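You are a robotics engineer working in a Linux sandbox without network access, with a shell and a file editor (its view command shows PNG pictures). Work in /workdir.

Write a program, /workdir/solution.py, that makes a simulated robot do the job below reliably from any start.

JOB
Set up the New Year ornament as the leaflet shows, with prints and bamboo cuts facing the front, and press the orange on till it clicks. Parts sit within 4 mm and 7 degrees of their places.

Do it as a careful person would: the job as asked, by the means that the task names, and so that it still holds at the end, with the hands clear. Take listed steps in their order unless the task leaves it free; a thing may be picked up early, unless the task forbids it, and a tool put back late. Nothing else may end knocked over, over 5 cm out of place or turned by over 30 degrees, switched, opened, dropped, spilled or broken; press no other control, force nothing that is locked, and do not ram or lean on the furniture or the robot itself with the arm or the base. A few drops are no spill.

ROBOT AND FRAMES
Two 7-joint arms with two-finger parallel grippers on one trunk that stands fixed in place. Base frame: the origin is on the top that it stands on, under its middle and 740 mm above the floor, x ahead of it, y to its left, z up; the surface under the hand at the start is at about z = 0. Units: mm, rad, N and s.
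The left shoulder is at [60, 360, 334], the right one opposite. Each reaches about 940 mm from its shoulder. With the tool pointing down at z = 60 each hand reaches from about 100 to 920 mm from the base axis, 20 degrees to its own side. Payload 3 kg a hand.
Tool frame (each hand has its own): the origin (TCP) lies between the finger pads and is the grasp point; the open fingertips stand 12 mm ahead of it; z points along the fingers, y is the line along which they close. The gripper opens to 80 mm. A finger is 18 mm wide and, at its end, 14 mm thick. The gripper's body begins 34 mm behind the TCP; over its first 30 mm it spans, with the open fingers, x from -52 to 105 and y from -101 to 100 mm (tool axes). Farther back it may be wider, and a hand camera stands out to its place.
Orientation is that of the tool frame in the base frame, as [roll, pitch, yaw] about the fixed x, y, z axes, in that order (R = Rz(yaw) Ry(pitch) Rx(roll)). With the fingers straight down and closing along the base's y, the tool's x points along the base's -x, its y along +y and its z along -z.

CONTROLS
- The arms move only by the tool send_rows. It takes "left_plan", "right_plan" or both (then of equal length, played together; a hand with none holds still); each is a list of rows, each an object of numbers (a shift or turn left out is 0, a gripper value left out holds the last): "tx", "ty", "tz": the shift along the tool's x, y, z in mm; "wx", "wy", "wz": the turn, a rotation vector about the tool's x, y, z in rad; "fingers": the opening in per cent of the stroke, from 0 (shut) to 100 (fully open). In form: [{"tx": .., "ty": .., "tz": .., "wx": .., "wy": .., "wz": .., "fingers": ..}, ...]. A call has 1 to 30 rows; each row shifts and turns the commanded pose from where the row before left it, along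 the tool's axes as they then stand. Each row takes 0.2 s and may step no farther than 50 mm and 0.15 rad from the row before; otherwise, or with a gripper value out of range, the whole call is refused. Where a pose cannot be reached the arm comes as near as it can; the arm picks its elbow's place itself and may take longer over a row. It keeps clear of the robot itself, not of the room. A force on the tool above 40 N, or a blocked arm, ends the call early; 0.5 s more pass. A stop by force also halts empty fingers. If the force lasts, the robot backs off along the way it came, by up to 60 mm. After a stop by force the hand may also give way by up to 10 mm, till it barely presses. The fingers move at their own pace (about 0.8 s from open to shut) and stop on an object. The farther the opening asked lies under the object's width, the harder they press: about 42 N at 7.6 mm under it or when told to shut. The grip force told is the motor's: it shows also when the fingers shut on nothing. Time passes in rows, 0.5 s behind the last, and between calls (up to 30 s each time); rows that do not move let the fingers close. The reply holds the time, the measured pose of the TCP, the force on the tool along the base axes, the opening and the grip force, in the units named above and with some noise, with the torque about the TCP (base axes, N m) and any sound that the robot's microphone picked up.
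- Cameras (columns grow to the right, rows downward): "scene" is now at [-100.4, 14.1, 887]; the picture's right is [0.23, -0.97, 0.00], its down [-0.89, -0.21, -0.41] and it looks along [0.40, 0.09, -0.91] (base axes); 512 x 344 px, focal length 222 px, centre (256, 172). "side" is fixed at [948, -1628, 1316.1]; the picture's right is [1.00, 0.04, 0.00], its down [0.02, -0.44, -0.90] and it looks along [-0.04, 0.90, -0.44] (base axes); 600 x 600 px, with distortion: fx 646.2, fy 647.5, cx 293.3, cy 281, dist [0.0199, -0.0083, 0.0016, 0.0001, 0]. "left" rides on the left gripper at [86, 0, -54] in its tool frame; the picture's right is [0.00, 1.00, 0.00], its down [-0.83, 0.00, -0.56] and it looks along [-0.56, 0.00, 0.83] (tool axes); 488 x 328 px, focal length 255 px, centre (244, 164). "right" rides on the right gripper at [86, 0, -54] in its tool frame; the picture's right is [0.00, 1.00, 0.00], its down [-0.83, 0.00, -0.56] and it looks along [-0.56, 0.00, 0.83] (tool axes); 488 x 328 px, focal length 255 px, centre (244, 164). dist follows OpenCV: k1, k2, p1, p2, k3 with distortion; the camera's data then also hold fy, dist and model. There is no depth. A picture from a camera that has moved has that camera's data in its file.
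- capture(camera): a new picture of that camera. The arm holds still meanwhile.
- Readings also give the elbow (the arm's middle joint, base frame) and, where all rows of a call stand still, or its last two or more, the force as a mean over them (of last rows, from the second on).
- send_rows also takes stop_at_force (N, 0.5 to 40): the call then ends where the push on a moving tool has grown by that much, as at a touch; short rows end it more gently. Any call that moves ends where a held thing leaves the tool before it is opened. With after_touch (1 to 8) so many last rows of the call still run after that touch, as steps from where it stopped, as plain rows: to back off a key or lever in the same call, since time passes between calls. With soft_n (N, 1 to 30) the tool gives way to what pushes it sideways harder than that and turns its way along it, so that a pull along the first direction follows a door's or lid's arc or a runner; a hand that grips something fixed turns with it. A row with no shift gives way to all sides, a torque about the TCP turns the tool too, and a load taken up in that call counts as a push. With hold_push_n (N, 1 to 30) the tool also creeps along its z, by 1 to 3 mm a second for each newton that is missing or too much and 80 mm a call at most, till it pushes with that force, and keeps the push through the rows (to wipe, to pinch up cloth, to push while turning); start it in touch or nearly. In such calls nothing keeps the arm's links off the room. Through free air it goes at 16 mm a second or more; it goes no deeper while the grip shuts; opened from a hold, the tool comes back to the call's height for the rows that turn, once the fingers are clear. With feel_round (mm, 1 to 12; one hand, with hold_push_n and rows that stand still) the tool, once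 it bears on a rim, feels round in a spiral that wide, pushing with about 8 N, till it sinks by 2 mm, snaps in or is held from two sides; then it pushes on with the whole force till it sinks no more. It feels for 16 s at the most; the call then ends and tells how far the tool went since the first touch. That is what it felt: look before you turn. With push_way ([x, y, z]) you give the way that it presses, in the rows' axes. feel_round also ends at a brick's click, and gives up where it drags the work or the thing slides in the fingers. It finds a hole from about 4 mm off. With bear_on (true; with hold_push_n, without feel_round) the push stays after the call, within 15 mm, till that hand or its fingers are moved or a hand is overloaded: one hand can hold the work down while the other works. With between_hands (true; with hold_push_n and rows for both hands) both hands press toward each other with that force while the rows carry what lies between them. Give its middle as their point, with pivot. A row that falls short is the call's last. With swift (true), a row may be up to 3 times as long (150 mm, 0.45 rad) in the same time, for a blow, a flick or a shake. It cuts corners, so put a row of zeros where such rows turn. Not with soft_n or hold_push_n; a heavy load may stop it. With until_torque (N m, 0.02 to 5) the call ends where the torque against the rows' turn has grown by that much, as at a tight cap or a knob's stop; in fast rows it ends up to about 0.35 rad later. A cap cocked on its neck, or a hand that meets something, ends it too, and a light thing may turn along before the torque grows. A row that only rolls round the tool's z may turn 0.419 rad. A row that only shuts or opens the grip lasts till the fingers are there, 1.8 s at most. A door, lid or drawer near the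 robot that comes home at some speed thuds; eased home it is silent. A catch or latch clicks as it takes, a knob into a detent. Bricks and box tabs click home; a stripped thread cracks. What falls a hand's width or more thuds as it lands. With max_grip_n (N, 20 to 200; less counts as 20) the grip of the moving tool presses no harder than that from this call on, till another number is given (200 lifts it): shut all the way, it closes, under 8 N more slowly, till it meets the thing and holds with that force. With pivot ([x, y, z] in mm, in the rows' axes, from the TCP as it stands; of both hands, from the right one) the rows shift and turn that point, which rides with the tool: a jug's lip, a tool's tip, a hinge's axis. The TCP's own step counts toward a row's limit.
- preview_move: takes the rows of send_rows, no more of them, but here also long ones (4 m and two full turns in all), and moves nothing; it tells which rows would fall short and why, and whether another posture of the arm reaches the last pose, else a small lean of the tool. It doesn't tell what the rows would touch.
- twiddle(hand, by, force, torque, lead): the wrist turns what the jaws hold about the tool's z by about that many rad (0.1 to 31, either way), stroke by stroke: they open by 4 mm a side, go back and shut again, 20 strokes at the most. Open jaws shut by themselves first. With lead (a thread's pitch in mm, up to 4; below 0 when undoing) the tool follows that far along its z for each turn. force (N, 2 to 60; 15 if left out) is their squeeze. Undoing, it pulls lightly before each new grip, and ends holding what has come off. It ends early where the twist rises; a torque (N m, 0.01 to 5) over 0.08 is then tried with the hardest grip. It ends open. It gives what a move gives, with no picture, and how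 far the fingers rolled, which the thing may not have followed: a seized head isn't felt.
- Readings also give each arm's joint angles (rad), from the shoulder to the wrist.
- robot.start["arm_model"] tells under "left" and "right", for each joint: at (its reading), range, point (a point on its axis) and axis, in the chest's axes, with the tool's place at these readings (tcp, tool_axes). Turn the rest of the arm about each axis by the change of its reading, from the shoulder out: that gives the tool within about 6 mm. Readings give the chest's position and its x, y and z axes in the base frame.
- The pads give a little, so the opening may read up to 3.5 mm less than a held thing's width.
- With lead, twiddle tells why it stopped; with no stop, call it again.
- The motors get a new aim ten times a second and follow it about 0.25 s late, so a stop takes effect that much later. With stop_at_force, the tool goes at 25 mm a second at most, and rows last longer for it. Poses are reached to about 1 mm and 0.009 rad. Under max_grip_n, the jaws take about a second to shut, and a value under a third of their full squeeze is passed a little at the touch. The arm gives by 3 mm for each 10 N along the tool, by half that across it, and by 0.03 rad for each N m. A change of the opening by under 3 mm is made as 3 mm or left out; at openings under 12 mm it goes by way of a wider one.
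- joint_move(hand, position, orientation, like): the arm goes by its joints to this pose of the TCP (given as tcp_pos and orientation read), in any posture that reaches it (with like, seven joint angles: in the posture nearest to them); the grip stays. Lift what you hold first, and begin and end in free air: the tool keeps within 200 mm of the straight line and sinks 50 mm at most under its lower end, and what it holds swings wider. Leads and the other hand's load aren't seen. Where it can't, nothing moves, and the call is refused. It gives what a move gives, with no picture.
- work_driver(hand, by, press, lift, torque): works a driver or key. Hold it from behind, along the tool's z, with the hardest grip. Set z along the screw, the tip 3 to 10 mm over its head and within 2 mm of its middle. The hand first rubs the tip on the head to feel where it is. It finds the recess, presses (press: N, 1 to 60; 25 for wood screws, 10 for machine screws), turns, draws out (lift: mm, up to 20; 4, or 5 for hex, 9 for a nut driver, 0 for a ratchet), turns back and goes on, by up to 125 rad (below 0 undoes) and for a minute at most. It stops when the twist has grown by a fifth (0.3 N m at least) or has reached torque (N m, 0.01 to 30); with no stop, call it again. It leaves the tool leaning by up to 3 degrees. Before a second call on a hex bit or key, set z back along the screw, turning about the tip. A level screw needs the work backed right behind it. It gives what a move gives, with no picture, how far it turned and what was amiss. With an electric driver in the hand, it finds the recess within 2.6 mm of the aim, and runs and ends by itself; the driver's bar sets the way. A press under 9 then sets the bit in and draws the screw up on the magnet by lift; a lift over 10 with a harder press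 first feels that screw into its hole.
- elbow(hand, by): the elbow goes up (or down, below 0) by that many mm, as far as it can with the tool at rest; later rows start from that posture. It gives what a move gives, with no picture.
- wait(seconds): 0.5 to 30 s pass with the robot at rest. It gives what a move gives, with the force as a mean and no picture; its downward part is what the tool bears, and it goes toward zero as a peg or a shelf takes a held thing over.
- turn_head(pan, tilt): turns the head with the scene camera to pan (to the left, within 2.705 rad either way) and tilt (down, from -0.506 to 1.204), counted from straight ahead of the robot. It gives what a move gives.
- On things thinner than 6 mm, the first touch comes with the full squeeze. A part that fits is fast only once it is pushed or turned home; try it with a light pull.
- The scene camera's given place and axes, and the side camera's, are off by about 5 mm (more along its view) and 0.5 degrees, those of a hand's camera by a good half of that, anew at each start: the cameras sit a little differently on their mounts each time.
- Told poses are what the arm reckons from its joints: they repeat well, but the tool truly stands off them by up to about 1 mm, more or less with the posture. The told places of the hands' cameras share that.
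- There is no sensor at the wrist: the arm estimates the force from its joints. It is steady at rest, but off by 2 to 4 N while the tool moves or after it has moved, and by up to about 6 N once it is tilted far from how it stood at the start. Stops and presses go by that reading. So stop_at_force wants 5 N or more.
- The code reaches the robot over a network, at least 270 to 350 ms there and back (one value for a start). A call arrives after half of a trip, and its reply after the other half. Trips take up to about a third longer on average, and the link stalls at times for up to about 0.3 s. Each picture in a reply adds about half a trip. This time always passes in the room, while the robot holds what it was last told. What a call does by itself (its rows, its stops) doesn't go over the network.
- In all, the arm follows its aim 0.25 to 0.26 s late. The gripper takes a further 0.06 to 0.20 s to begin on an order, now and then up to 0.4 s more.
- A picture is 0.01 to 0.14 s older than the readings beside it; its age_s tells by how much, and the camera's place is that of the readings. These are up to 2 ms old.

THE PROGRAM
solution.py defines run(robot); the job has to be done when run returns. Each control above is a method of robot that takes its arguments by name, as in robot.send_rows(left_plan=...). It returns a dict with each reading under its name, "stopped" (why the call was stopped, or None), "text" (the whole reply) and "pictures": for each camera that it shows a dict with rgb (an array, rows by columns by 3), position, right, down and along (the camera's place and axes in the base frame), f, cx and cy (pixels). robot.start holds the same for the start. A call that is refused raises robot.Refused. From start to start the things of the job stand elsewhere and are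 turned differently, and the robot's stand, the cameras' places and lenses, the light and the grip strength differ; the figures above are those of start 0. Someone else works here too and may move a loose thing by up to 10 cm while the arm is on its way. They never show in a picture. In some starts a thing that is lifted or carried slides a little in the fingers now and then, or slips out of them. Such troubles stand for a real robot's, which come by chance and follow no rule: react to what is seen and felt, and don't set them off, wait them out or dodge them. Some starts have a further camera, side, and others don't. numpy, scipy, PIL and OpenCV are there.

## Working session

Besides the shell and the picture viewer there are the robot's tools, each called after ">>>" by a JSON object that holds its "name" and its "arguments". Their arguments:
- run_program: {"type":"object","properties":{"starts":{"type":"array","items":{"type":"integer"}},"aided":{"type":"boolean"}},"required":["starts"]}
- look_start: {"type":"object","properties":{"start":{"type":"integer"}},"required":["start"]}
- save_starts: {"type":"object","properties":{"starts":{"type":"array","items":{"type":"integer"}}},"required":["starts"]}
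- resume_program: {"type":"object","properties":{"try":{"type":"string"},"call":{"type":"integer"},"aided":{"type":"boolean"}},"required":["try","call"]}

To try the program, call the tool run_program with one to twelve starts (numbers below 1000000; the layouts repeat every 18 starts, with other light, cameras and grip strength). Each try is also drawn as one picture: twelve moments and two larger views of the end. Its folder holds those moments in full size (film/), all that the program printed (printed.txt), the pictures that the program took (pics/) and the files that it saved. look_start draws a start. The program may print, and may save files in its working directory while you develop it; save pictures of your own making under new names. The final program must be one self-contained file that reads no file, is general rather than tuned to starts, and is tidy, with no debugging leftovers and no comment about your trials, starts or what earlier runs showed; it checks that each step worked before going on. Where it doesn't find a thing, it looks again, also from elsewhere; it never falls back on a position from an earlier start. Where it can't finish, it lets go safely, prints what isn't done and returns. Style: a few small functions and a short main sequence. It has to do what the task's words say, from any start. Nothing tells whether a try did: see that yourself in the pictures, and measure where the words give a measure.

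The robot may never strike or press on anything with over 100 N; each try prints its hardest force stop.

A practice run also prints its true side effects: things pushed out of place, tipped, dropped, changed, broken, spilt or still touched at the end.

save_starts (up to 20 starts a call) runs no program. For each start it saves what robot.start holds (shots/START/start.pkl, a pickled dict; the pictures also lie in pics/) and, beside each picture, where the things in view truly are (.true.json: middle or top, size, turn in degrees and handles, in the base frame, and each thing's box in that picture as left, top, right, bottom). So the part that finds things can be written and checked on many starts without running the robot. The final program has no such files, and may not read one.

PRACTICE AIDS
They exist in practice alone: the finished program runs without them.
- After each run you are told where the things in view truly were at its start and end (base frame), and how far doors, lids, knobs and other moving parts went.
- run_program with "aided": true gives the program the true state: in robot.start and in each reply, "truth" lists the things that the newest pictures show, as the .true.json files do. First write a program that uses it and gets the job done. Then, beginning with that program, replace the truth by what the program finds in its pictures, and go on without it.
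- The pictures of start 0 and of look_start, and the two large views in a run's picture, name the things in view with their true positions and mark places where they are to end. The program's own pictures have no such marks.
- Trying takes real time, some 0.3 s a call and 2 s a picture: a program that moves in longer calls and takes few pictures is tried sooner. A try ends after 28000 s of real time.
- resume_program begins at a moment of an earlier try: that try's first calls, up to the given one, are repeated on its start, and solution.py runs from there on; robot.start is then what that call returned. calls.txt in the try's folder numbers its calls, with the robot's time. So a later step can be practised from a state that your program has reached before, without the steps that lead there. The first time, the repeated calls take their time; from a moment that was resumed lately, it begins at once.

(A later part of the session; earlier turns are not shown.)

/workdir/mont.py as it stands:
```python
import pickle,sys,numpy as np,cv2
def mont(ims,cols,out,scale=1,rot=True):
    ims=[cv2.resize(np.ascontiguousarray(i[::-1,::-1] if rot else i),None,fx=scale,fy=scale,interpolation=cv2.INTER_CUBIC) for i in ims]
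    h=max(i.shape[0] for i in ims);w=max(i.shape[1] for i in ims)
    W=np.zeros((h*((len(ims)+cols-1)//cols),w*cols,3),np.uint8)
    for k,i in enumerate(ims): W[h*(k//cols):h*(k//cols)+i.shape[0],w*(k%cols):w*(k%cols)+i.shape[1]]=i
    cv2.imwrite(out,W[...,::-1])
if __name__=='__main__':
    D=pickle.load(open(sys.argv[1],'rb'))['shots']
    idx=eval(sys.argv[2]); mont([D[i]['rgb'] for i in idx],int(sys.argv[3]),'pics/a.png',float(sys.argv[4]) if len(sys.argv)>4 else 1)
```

View /workdir/pics/cs202.png

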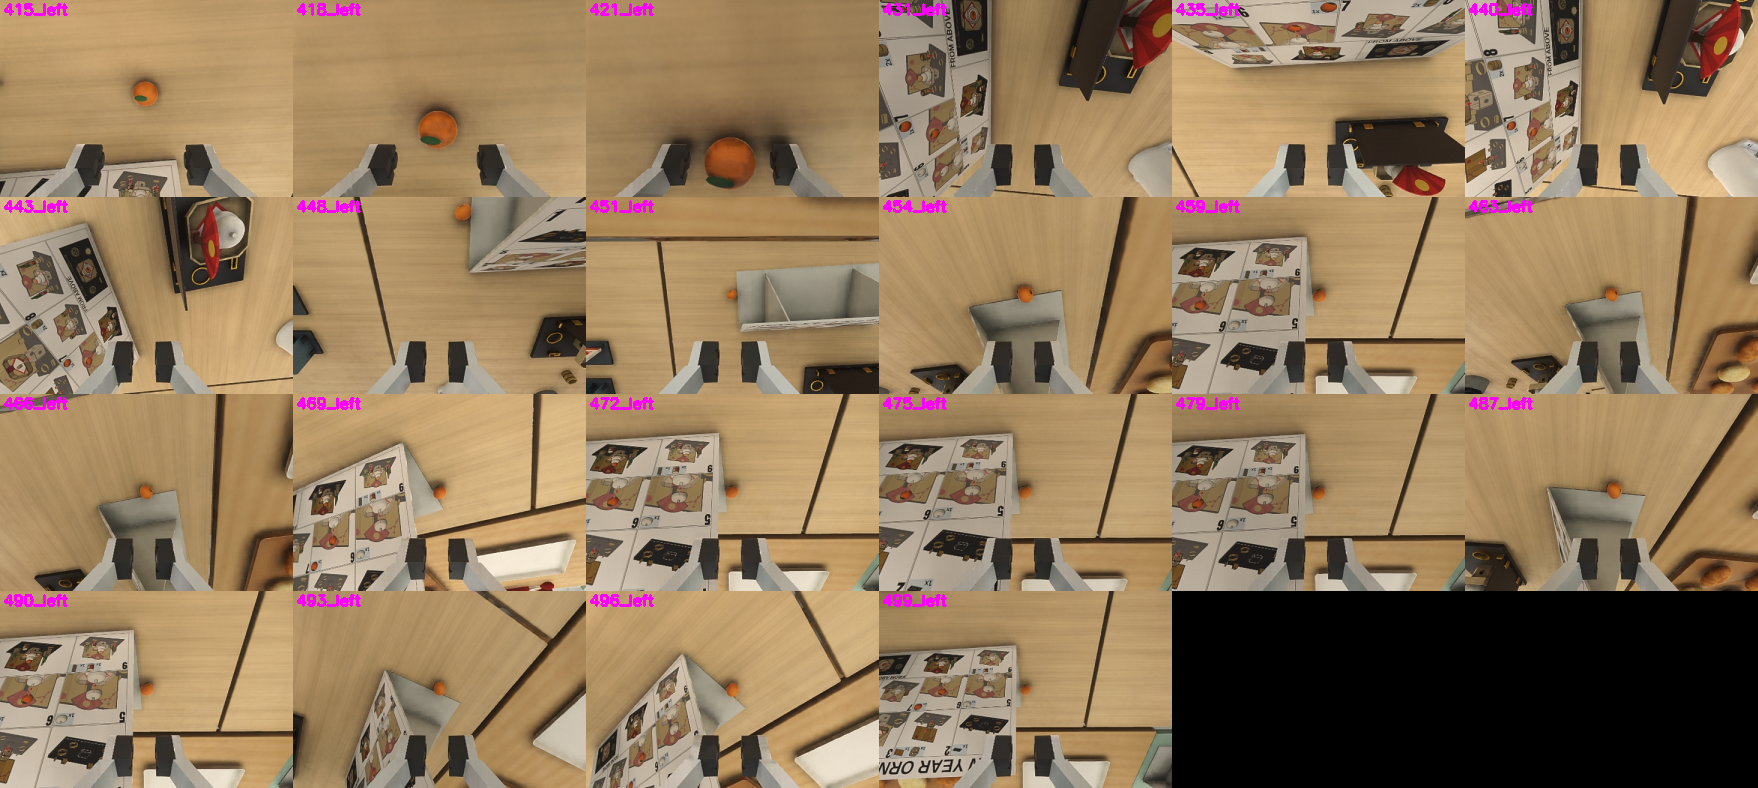

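View /workdir/pics/cs.png

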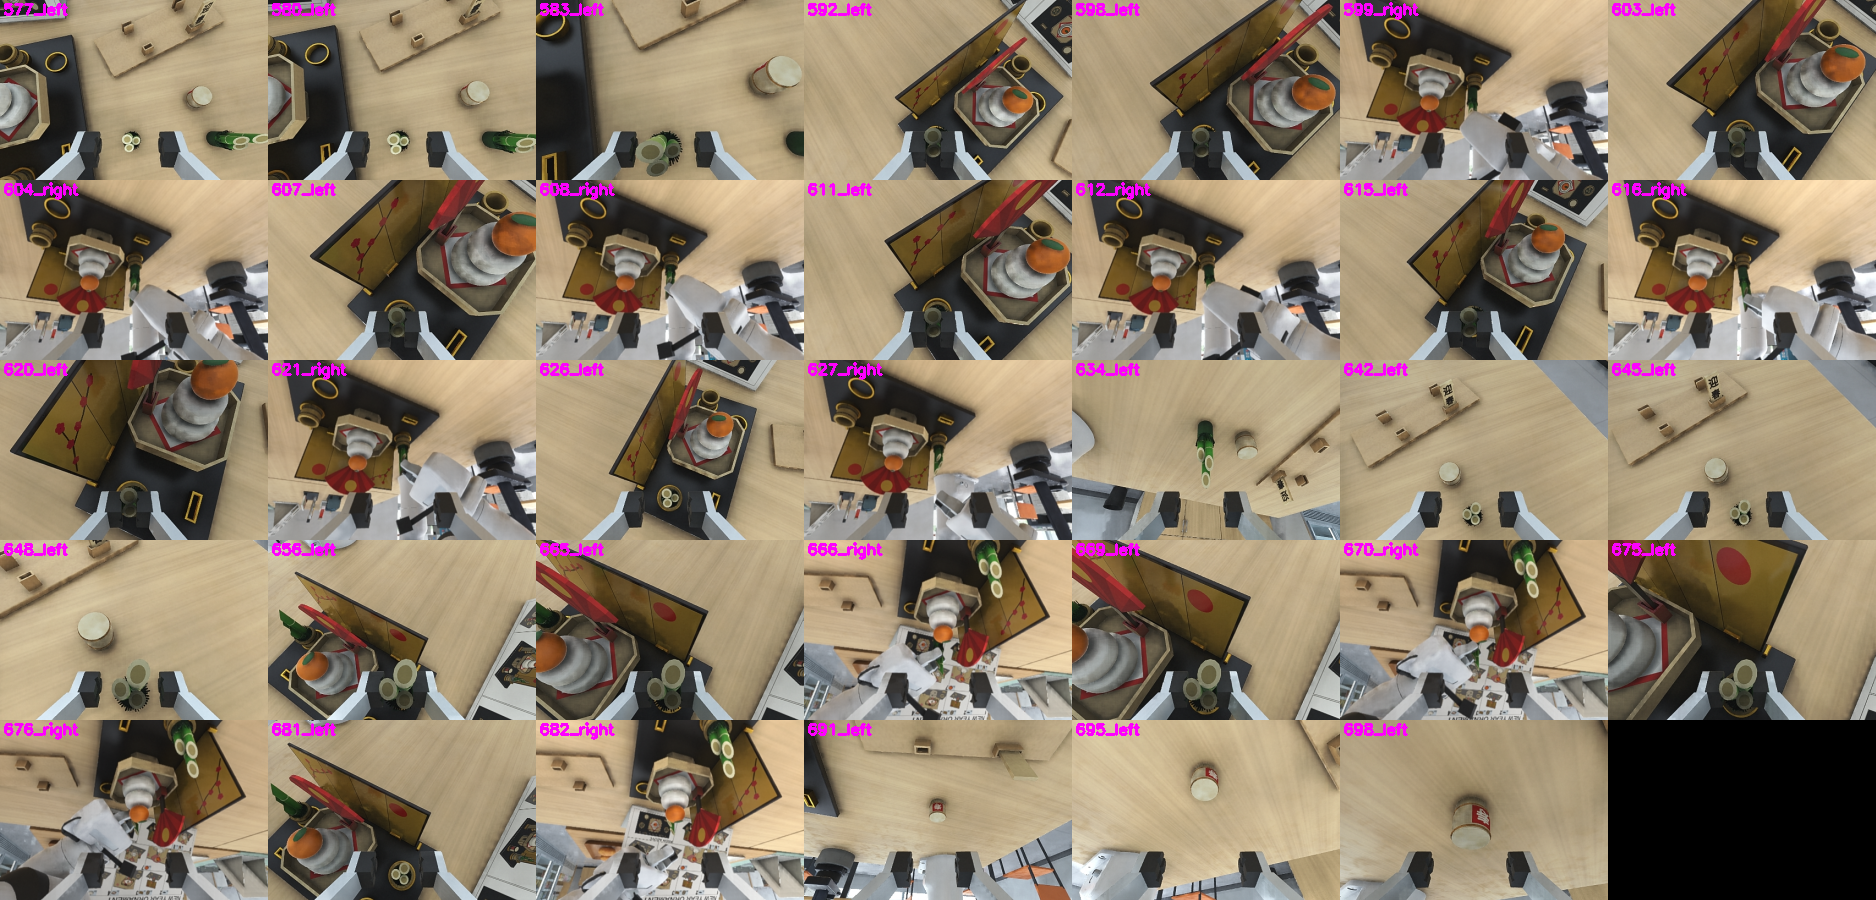

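```bash
cd /workdir && cat lib.py; cat mkres.py | cut -c1-260; cat dev_log.py | cut -c1-200; ls runs/043_start201 | head -20; cat runs/043_start201/pics/626_left.json; ls *.py | tr '\n' ' '
```

```text
"""offline helpers: rebuilds a Cell and Shots from a survey.pkl"""
import pickle,glob,time,sys,numpy as np,cv2
src=''.join(open(f).read()+'\n' for f in sorted(glob.glob('/workdir/src/*.py')))
import os
open('/workdir/_joined%d.tmp'%os.getpid(),'w').write(src); os.replace('/workdir/_joined%d.tmp'%os.getpid(),'/workdir/_joined.py')
from _joined import *
import _joined as S
S.LOG=lambda *a:None
from mont import mont
np.set_printoptions(precision=2,suppress=True,linewidth=170)
KINDS={'lacquer board':BOARD,'offering stand foot':FOOT,'offering tray':TRAY,'large mochi':LARGE,'small mochi':SMALL,'straw tub':TUB,'bamboo bundle':BAMBOO,'sake barrel':BARREL,'gold screen':SCREEN,'red fan':FAN,'greeting plaque':PLAQUE,'toy orange':FRUIT,'leaflet':LEAFLET,'ornament holder':HOLDER}
class Fake:
    def __init__(s,start): s.start=start
def true_things(truth):
    return [Thing(KINDS[t['name']],flat(*t['centre'][:2],t['foot_top_z'][0],t['yaw']*DEG)) for t in truth if t['name'] in KINDS]
def load(path):
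    D=pickle.load(open(path,'rb')); cell=Cell(Fake(D['start'])); shots=[]
    for r in D['raw']:
        arm=cell.arms[r['side']=='right']; arm.stance=Node(r['tool']); s=Shot(arm,r['pic'],r['balls'],cell.table); s.raw=r['pic']['rgb']; shots.append(s)
    learn_table(cell,shots[:8])
    for s in shots[8:]: s.balance(); s.table=cell.table
    return cell,shots,D
def draw(shot,things,allthings=None,k=2,img=None):
    im=cv2.resize(np.clip(shot.image if img is None else img,0,255).astype(np.uint8),None,fx=k,fy=k,interpolation=cv2.INTER_CUBIC)
    for t in things:
        p,w,st=shot.outline(t,allthings or things)
        if len(p):
            for u in (shot.project(t,p,w)[1]+.5)*k: im[int(u[1]),int(u[0])]=(0,255,255)
    return im
SURVEYS=sorted(glob.glob('/workdir/runs/*/survey.pkl'))
def posed(path):
    """a survey with mounts and things fitted from the truth"""
    cell,shots,D=load(path); things=true_things(D['truth']); board=[t for t in things if t.kind is BOARD][0]; n=D['n']
    loose={board:leeway(3,2,.1,.01),**{a.mount:leeway(4,.6) for a in cell.arms}}
    fit(shots[n:],[board],things,loose,(8,6,4,3,2,1.5))
    loose.update({s.stance:leeway(.3,.05) for s in shots}); loose.update({t:leeway(.4,.4,.01,.01) for t in things if t is not board})
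    fit(shots,things,things,loose,(4,2,1.5))
    return cell,shots,D,things
BYNAME={k.name:k for k in (BOARD,HOLDER,LEAFLET,FOOT,SCREEN,TRAY,LARGE,FAN,SMALL,FRUIT,TUB,BAMBOO,BARREL,PLAQUE)}
class FakeArm: pass
def snap(run,n):
    """a logged moment: shots, things, the subject, the record"""
    D=pickle.load(open(glob.glob(f'/workdir/runs/{run}')[0]+'/s%03d.pkl'%n,'rb')); shots=[]
    for r in D['shots']:
        a=FakeArm(); a.side=r['side']; a.stance=Node(r['stance']); a.mount=Node(r['mount']); a.gain=r['gain']
        rgb=cv2.imdecode(r['jpg'],1)
        s=Shot(a,dict(rgb=rgb,f=r['f'],cx=r['centre'][0]+.5,cy=r['centre'][1]+.5),r['balls'],r['table']); s.balance(); s.raw=rgb; s.rec=r; shots.append(s)
    things=[Thing(BYNAME[name],T) for name,T in D['things']]
    return shots,things,things[D['thing']],D
def zoom(shot,thing,things,size=480,subjects=None,plain=False,pad=1.25):
    c=apply(shot.view(thing),thing.shape.middle); u=shot.pixels(c); r=max(min(thing.shape.radius*pad/max(c[2],50)*shot.f,200),20); k=size/2/r
    M=np.array([[k,0,size/2-k*u[0]],[0,k,size/2-k*u[1]]]); im=cv2.warpAffine(np.clip(shot.image,0,255).astype(np.uint8),M,(size,size),flags=cv2.INTER_CUBIC)
    if not plain:
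        for t in subjects or [thing]:
            p,w,st=shot.outline(t,things)
            if len(p):
                for v,s in zip(shot.project(t,p,w)[1]*k+M[:,2],st): cv2.circle(im,(int(v[0]),int(v[1])),1,(0,255,255) if norm(s)>45 else (255,0,255),-1)
    return im
def sheet(ims,name,cols=4):
    ims=list(ims)
    while len(ims)%cols: ims.append(ims[0]*0)
    cv2.imwrite('/workdir/pics/'+name,np.vstack([np.hstack(ims[i:i+cols]) for i in range(0,len(ims),cols)])[...,::-1])
import json
LAY=pickle.load(open('/workdir/layouts.pkl','rb'))
def load_pics(run,count=10):
    """the first pictures of a run as shots"""
    n=int(run.split('start')[1].split('_')[0]); cell=Cell(Fake(pickle.load(open(f'/workdir/shots/{n if n<57 else n%18}/start.pkl','rb')))); shots=[]
    for f in [f for f in sorted(glob.glob(run+'/pics/*.json')) if ('left' in f or 'right' in f) and '/000_' not in f and 'true' not in f][:count]:
        c=json.load(open(f)); arm=cell.arms['right' in f]; C=frame(Rotation.from_matrix(np.transpose([c[k] for k in('right','down','along')])).as_matrix(),c['position'])
        tool=C@inv(arm.mount.T); arm.stance=Node(tool); o=cell.other(arm)
        sp=np.vstack([carried(tool,HAND_BODY),finger_balls(tool,80.),o.rough_balls(PARKED),balls(60,[[0,0,20],[0,0,90]])]+[balls(80,np.linspace(a.points[0]*[1,1,0],a.points[0],5)) for a in cell.arms])
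        c['rgb']=cv2.imread(f[:-4]+'png')[...,::-1].copy(); shots.append(Shot(arm,c,sp,cell.table))
    learn_table(cell,shots[:10])
    for s in shots[10:]: s.balance(); s.table=cell.table
    return cell,shots,LAY[n%18]
def kind_named(name): return BYNAME[name]
"""writes dev_resume2.py: states for resuming tries of a final build with a part in the hand"""
from lib import *
def state(run,done,side,grasp_pic,moved=()):
    pics=sorted((int(f.split('/')[-1].split('_')[0]),f) for f in glob.glob(run+'/pics/*.json') if '/000_' not in f)
    caps=[int(l.split()[0]) for l in open(run+'/calls.txt') if 'capture' in l]
    print(run,[(p[0],c) for p,c in zip(pics,caps) if 0<=p[0]-grasp_pic<20])
    n=int(run.split('start')[1]); start=pickle.load(open(f'shots/{n}/start.pkl','rb')); cell=Cell(Fake(start)); shots=[]; M0=cell.arms[0].mount.T.copy()
    def tool_of(f):
        c=json.load(open(f)); return frame(Rotation.from_matrix(np.transpose([c[k] for k in('right','down','along')])).as_matrix(),c['position'])@inv(M0 if 0 else MS['right' in f]),c
    MS=[a.mount.T.copy() for a in cell.arms]
    for _,f in pics[:16]:
        tool,c=tool_of(f); arm=cell.arms['right' in f]; arm.stance=Node(tool)
        sp=np.vstack([carried(tool,HAND_BODY),finger_balls(tool,80.),cell.other(arm).rough_balls(PARKED),balls(60,[[0,0,20],[0,0,90]])]+[balls(80,np.linspace(a.points[0]*[1,1,0],a.points[0],5)) for a in cell.arms])
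        c['rgb']=cv2.imread(f[:-4]+'png')[...,::-1].copy(); shots.append(Shot(arm,c,sp,cell.table))
    learn_table(cell,shots[:8])
    for s in shots[8:]: s.balance(); s.table=cell.table
    things=true_things(LAY[n%18]); board=[t for t in things if t.kind is BOARD][0]
    pads, close = Thing(PADS, flat(z=5000)), [copy.copy(shot) for shot in shots[:8]]
    for s in close: s.stance=pads
    loose={board:leeway(4,2,.05,.02),**{a.mount:leeway(4,.5) for a in cell.arms}}
    fit(shots,[board],things,loose,(8,6,4,3,2)); loose|={s.stance:leeway(.5,.07) for s in shots}
    fit(shots+close,[board,pads],things+[pads],loose,(7,5,3,2,1.5,1.5)); print(board.T[:3,3],[a.gain for a in cell.arms])
    for a,b in moved: min(things,key=lambda t:norm(t.T[:2,3]-a)).T=b
    tool=tool_of(dict(pics)[grasp_pic])[0]; held=min(things,key=lambda t:norm(t.T[:2,3]-tool[:2,3]))
    if held.kind is TUB: things.remove(held); things.append(held)
    T=inv(tool)@held.T; T[1,3]=0
    return dict(things=[(t.name,t.T.tolist()) for t in things],cams={a.side:(a.mount.T.tolist(),a.gain.tolist()) for a in cell.arms},table=cell.table.tolist(),model=start['arm_model'],done=done,side=side,held=T.tolist())
A=state('runs/039_start195',3,'right',285)
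B=state('runs/039_start194',8,'left',586,[((300,-344),flat(360,121,0,141*DEG))])
open('dev_resume2.py','w').write('_STATES='+repr((A,B))+'''
_steps=leaflet_steps
def survey(cell):
    global leaflet_steps
    K={k.name:k for k in (BOARD,HOLDER,LEAFLET,FOOT,SCREEN,TRAY,LARGE,FAN,SMALL,FRUIT,TUB,BAMBOO,BARREL,PLAQUE)}
    things=cell.things=[Thing(K[a],np.array(b)) for a,b in _STATE['things']]
    cell.board,cell.holder,cell.leaflet=[[t for t in things if t.kind is k][0] for k in(BOARD,HOLDER,LEAFLET)]; cell.floor=FREE_AIR; cell.table=np.array(_STATE['table'])
    for a in cell.arms: a.mount.T,a.gain=np.array(_STATE['cams'][a.side][0]),np.float32(_STATE['cams'][a.side][1])
    for t in things:
        if t.kind in SLOTS: t.attach(cell.holder)
    seats=_steps(things); n=_STATE['done']
    for s in seats[:n]: s.thing.attach(s.base,s.goal())
    arm=cell.arms[_STATE['side']=='right']; t=seats[n].thing; t.T,t.parent,arm.load,arm.span=np.array(_STATE['held']),arm.slip,t,t.kind.holds[0][1]
    print('room',cell.robot_room(arm.rough_balls(arm.q),cell.other(arm).rough_balls(cell.other(arm).q)),arm.q,arm.tool[:3,3])
    print(cell.robot.preview_move(**{arm.side+'_plan':[dict(zip(('tx','ty','tz'),(arm.tool[2,:3]*30).tolist()))]})['text'][:400])
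    cell.rise(arm); print('risen',arm.tool[:3,3])
    leaflet_steps=lambda things:seats[n:n+1]
def make_room(cell): pass
_run1=run
def run(robot):
    global _STATE
    _STATE=_STATES[robot.start['clock']>900]
    pics={s:robot.capture(camera=s)['pictures'][s] for s in ('left','right')}
    robot.start=dict(robot.wait(seconds=.5),pictures=pics,arm_model=_STATE['model']); _run1(robot)
''')
import pickle,time,traceback
np.set_printoptions(precision=1,suppress=True,linewidth=200)
_NAMES={'lacquer board':'board','offering stand foot':'foot','offering tray':'tray','straw tub':'tub','bamboo bundle':'bamboo','sake barrel':'barrel','gold screen':'screen','red fan':'fan','greeting p
_S=dict(truth=[],n=0,t0=time.time(),log=open('log.txt','w'),shots=0)
def _p(*a): builtins.print(*a,file=_S['log'],flush=True)
import builtins
def print(*a,**k):
    builtins.print(*a,file=_S['log'],flush=True)
    if not str(a[0]).startswith('Trying'): builtins.print(*a)
def _truth_err(thing):
    T=thing.world(); c=apply(T,thing.shape.middle)
    u=[u for u in _S['truth'] if _NAMES.get(u['name'],u['name'])==thing.name]
    if not u: return ''
    u=min(u,key=lambda u:norm(u['centre']-c)); p=thing.kind.period or 1e-3
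    return 'err %s yaw %.0f tilt %.0f/%s'%(c-u['centre'],(yaw_of(T)/DEG-u['yaw']+p/2)%p-p/2,np.arccos(min(T[2,2],1))/DEG,u['tilt'])
def LOG(what,cell,t,shots,seat=None):
    if shots is None: return _p('       ',what,'c%d'%_S.get('calls',0) if 'TROUBLE' in what else '')
    _S['n']+=1; n=_S['n']; head='%3d c%d t%.0f'%(n,_S.get('calls',0),time.time()-_S['t0'])
    if t is None:
        for t in cell.things: _p(head,what,t.name,t.world()[:3,3],'%.0f'%(yaw_of(t.world())/DEG),_truth_err(t))
        return
    m=''
    if shots:
        m='merit %.2f '%seen(cell,shots,t)+' '.join('%s%.2f/%d'%(s.arm.side[0],*support([s],[t],cell.things)) for s in shots)
        state=dict(what=what,thing=cell.things.index(t),base=cell.things.index(seat.base) if seat else None,things=[(x.name,x.world()) for x in cell.things],truth=_S['truth'],
                   shots=[dict(side=s.arm.side,jpg=cv2.imencode('.png',s.raw)[1],f=s.f,centre=s.centre,stance=s.stance.T,tool=s.tool,mount=s.arm.mount.T,gain=s.arm.gain,balls=s.balls,table=s.table,wid
        pickle.dump(state,open('s%03d.pkl'%n,'wb'))
    arm=[a for a in cell.arms if a.load is t]
    _p(head,t.name,what,m,'miss',seat.miss() if seat else '',_truth_err(t) if shots else '','slip %s'%(twist(t.T@inv(_S.get('held',t.T)))*[1,1,1,57,57,57]) if arm and shots else '')
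    if arm and 'held' not in _S: _S['held']=t.T
    if 'gripped' in what: _S.pop('held',0)
_run,_init,_call=run,Shot.__init__,Cell.call
def _keep(self,arm,picture,*a):
    _init(self,arm,picture,*a); self.raw=picture['rgb']; self.tool=arm.tool; self.width=arm.width
Shot.__init__=_keep
def _logged(self,control,**k):
    h=len(self.heard)
    try: r=_call(self,control,**k)
    except NoWay as e:
        if control=='joint_move':
            arm=self.arms[k['hand']=='right']
            _p('    REFUSED',arm.side,'from',np.round(arm.q,2).tolist(),'to',np.round(k['like'],2).tolist(),'other',np.round(self.other(arm).q,2).tolist(),'room',self.room(arm,np.array(k['like'])),'lo
        raise
    finally: _S['calls']=_S.get('calls',0)+1
    if r: _p('    stopped:',control,r[:20],r[26:34],r[41:90])
    if self.heard[h:]: _p('    heard:',self.heard[h:])
    return r
Cell.call=_logged
def run(robot):
    cap=robot.capture
    def capture(**k):
        r=cap(**k); _S['calls']=_S.get('calls',0)+1
        for t in r.get('truth') or []:
            same=[u for u in _S['truth'] if u['name']==t['name']]
            if len(same)>=(2 if t['name'] in('straw tub','bamboo bundle') else 1) or any(norm(np.subtract(u['centre'],t['centre']))<15 for u in same):
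                seen_now=[x['centre'] for x in r['truth'] if x is not t]
                same=[u for u in same if u['centre'] not in seen_now] or same
                _S['truth'].remove(min(same,key=lambda u:norm(np.subtract(u['centre'],t['centre']))))
            _S['truth']=_S['truth']+[t]
        return r
    robot.capture=capture
    try: _run(robot)
    except Exception:
        _p(traceback.format_exc()); print(traceback.format_exc()[-400:])
calls.txt
film
film.png
pics
printed.txt
solution.py
{"position": [289.9, 61.1, 273.4], "right": [0.4278, -0.9037, -0.0189], "down": [-0.8622, -0.4017, -0.3084], "along": [0.2711, 0.1482, -0.951], "f": 255.2, "cx": 244.0, "cy": 164.0, "age_s": 0.033}_joined.py build.py calib.py crop.py cs.py dev_drop0.py dev_log.py dev_probe.py dev_probe2.py dev_resume.py dev_resume2.py dev_slip.py dev_survey.py devlib.py dims.py e1.py e2.py e3.py e4.py e5.py e6.py e7.py e8.py ed.py kin.py lay.py lg.py lib.py m1.py m2.py measure.py mkres.py mkresume.py mont.py ortho.py pv.py r1.py r2.py r3.py r4.py refine.py show.py show2.py sm.py solution.py stats.py t1.py t10.py t100.py t101.py t102.py t103.py t104.py t105.py t106.py t107.py t108.py t11.py t110.py t111.py t112.py t113.py t114.py t115.py t116.py t117.py t118.py t119.py t12.py t120.py t121.py t122.py t123.py t124.py t125.py t126.py t127.py t128.py t129.py t13.py t130.py t131.py t132.py t133.py t134.py t135.py t136.py t137.py t138.py t139.py t14.py t140.py t15.py t150.py t151.py t152.py t153.py t154.py t155.py t16.py t17.py t18.py t19.py t2.py t20.py t21.py t3.py t30.py t31.py t32.py t33.py t34.py t35.py t36.py t37.py t38.py t39.py t4.py t40.py t41.py t42.py t43.py t44.py t45.py t46.py t47.py t48.py t49.py t5.py t50.py t51.py t52.py t53.py t54.py t55.py t56.py t57.py t58.py t59.py t6.py t60.py t61.py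 t62.py t63.py t64.py t65.py t66.py t67.py t68.py t69.py t7.py t70.py t71.py t72.py t73.py t74.py t75.py t76.py t77.py t78.py t79.py t8.py t80.py t81.py t82.py t83.py t84.py t9.py t90.py t91.py t92.py t93.py t94.py t95.py t96.py t97.py t98.py t99.py 
```

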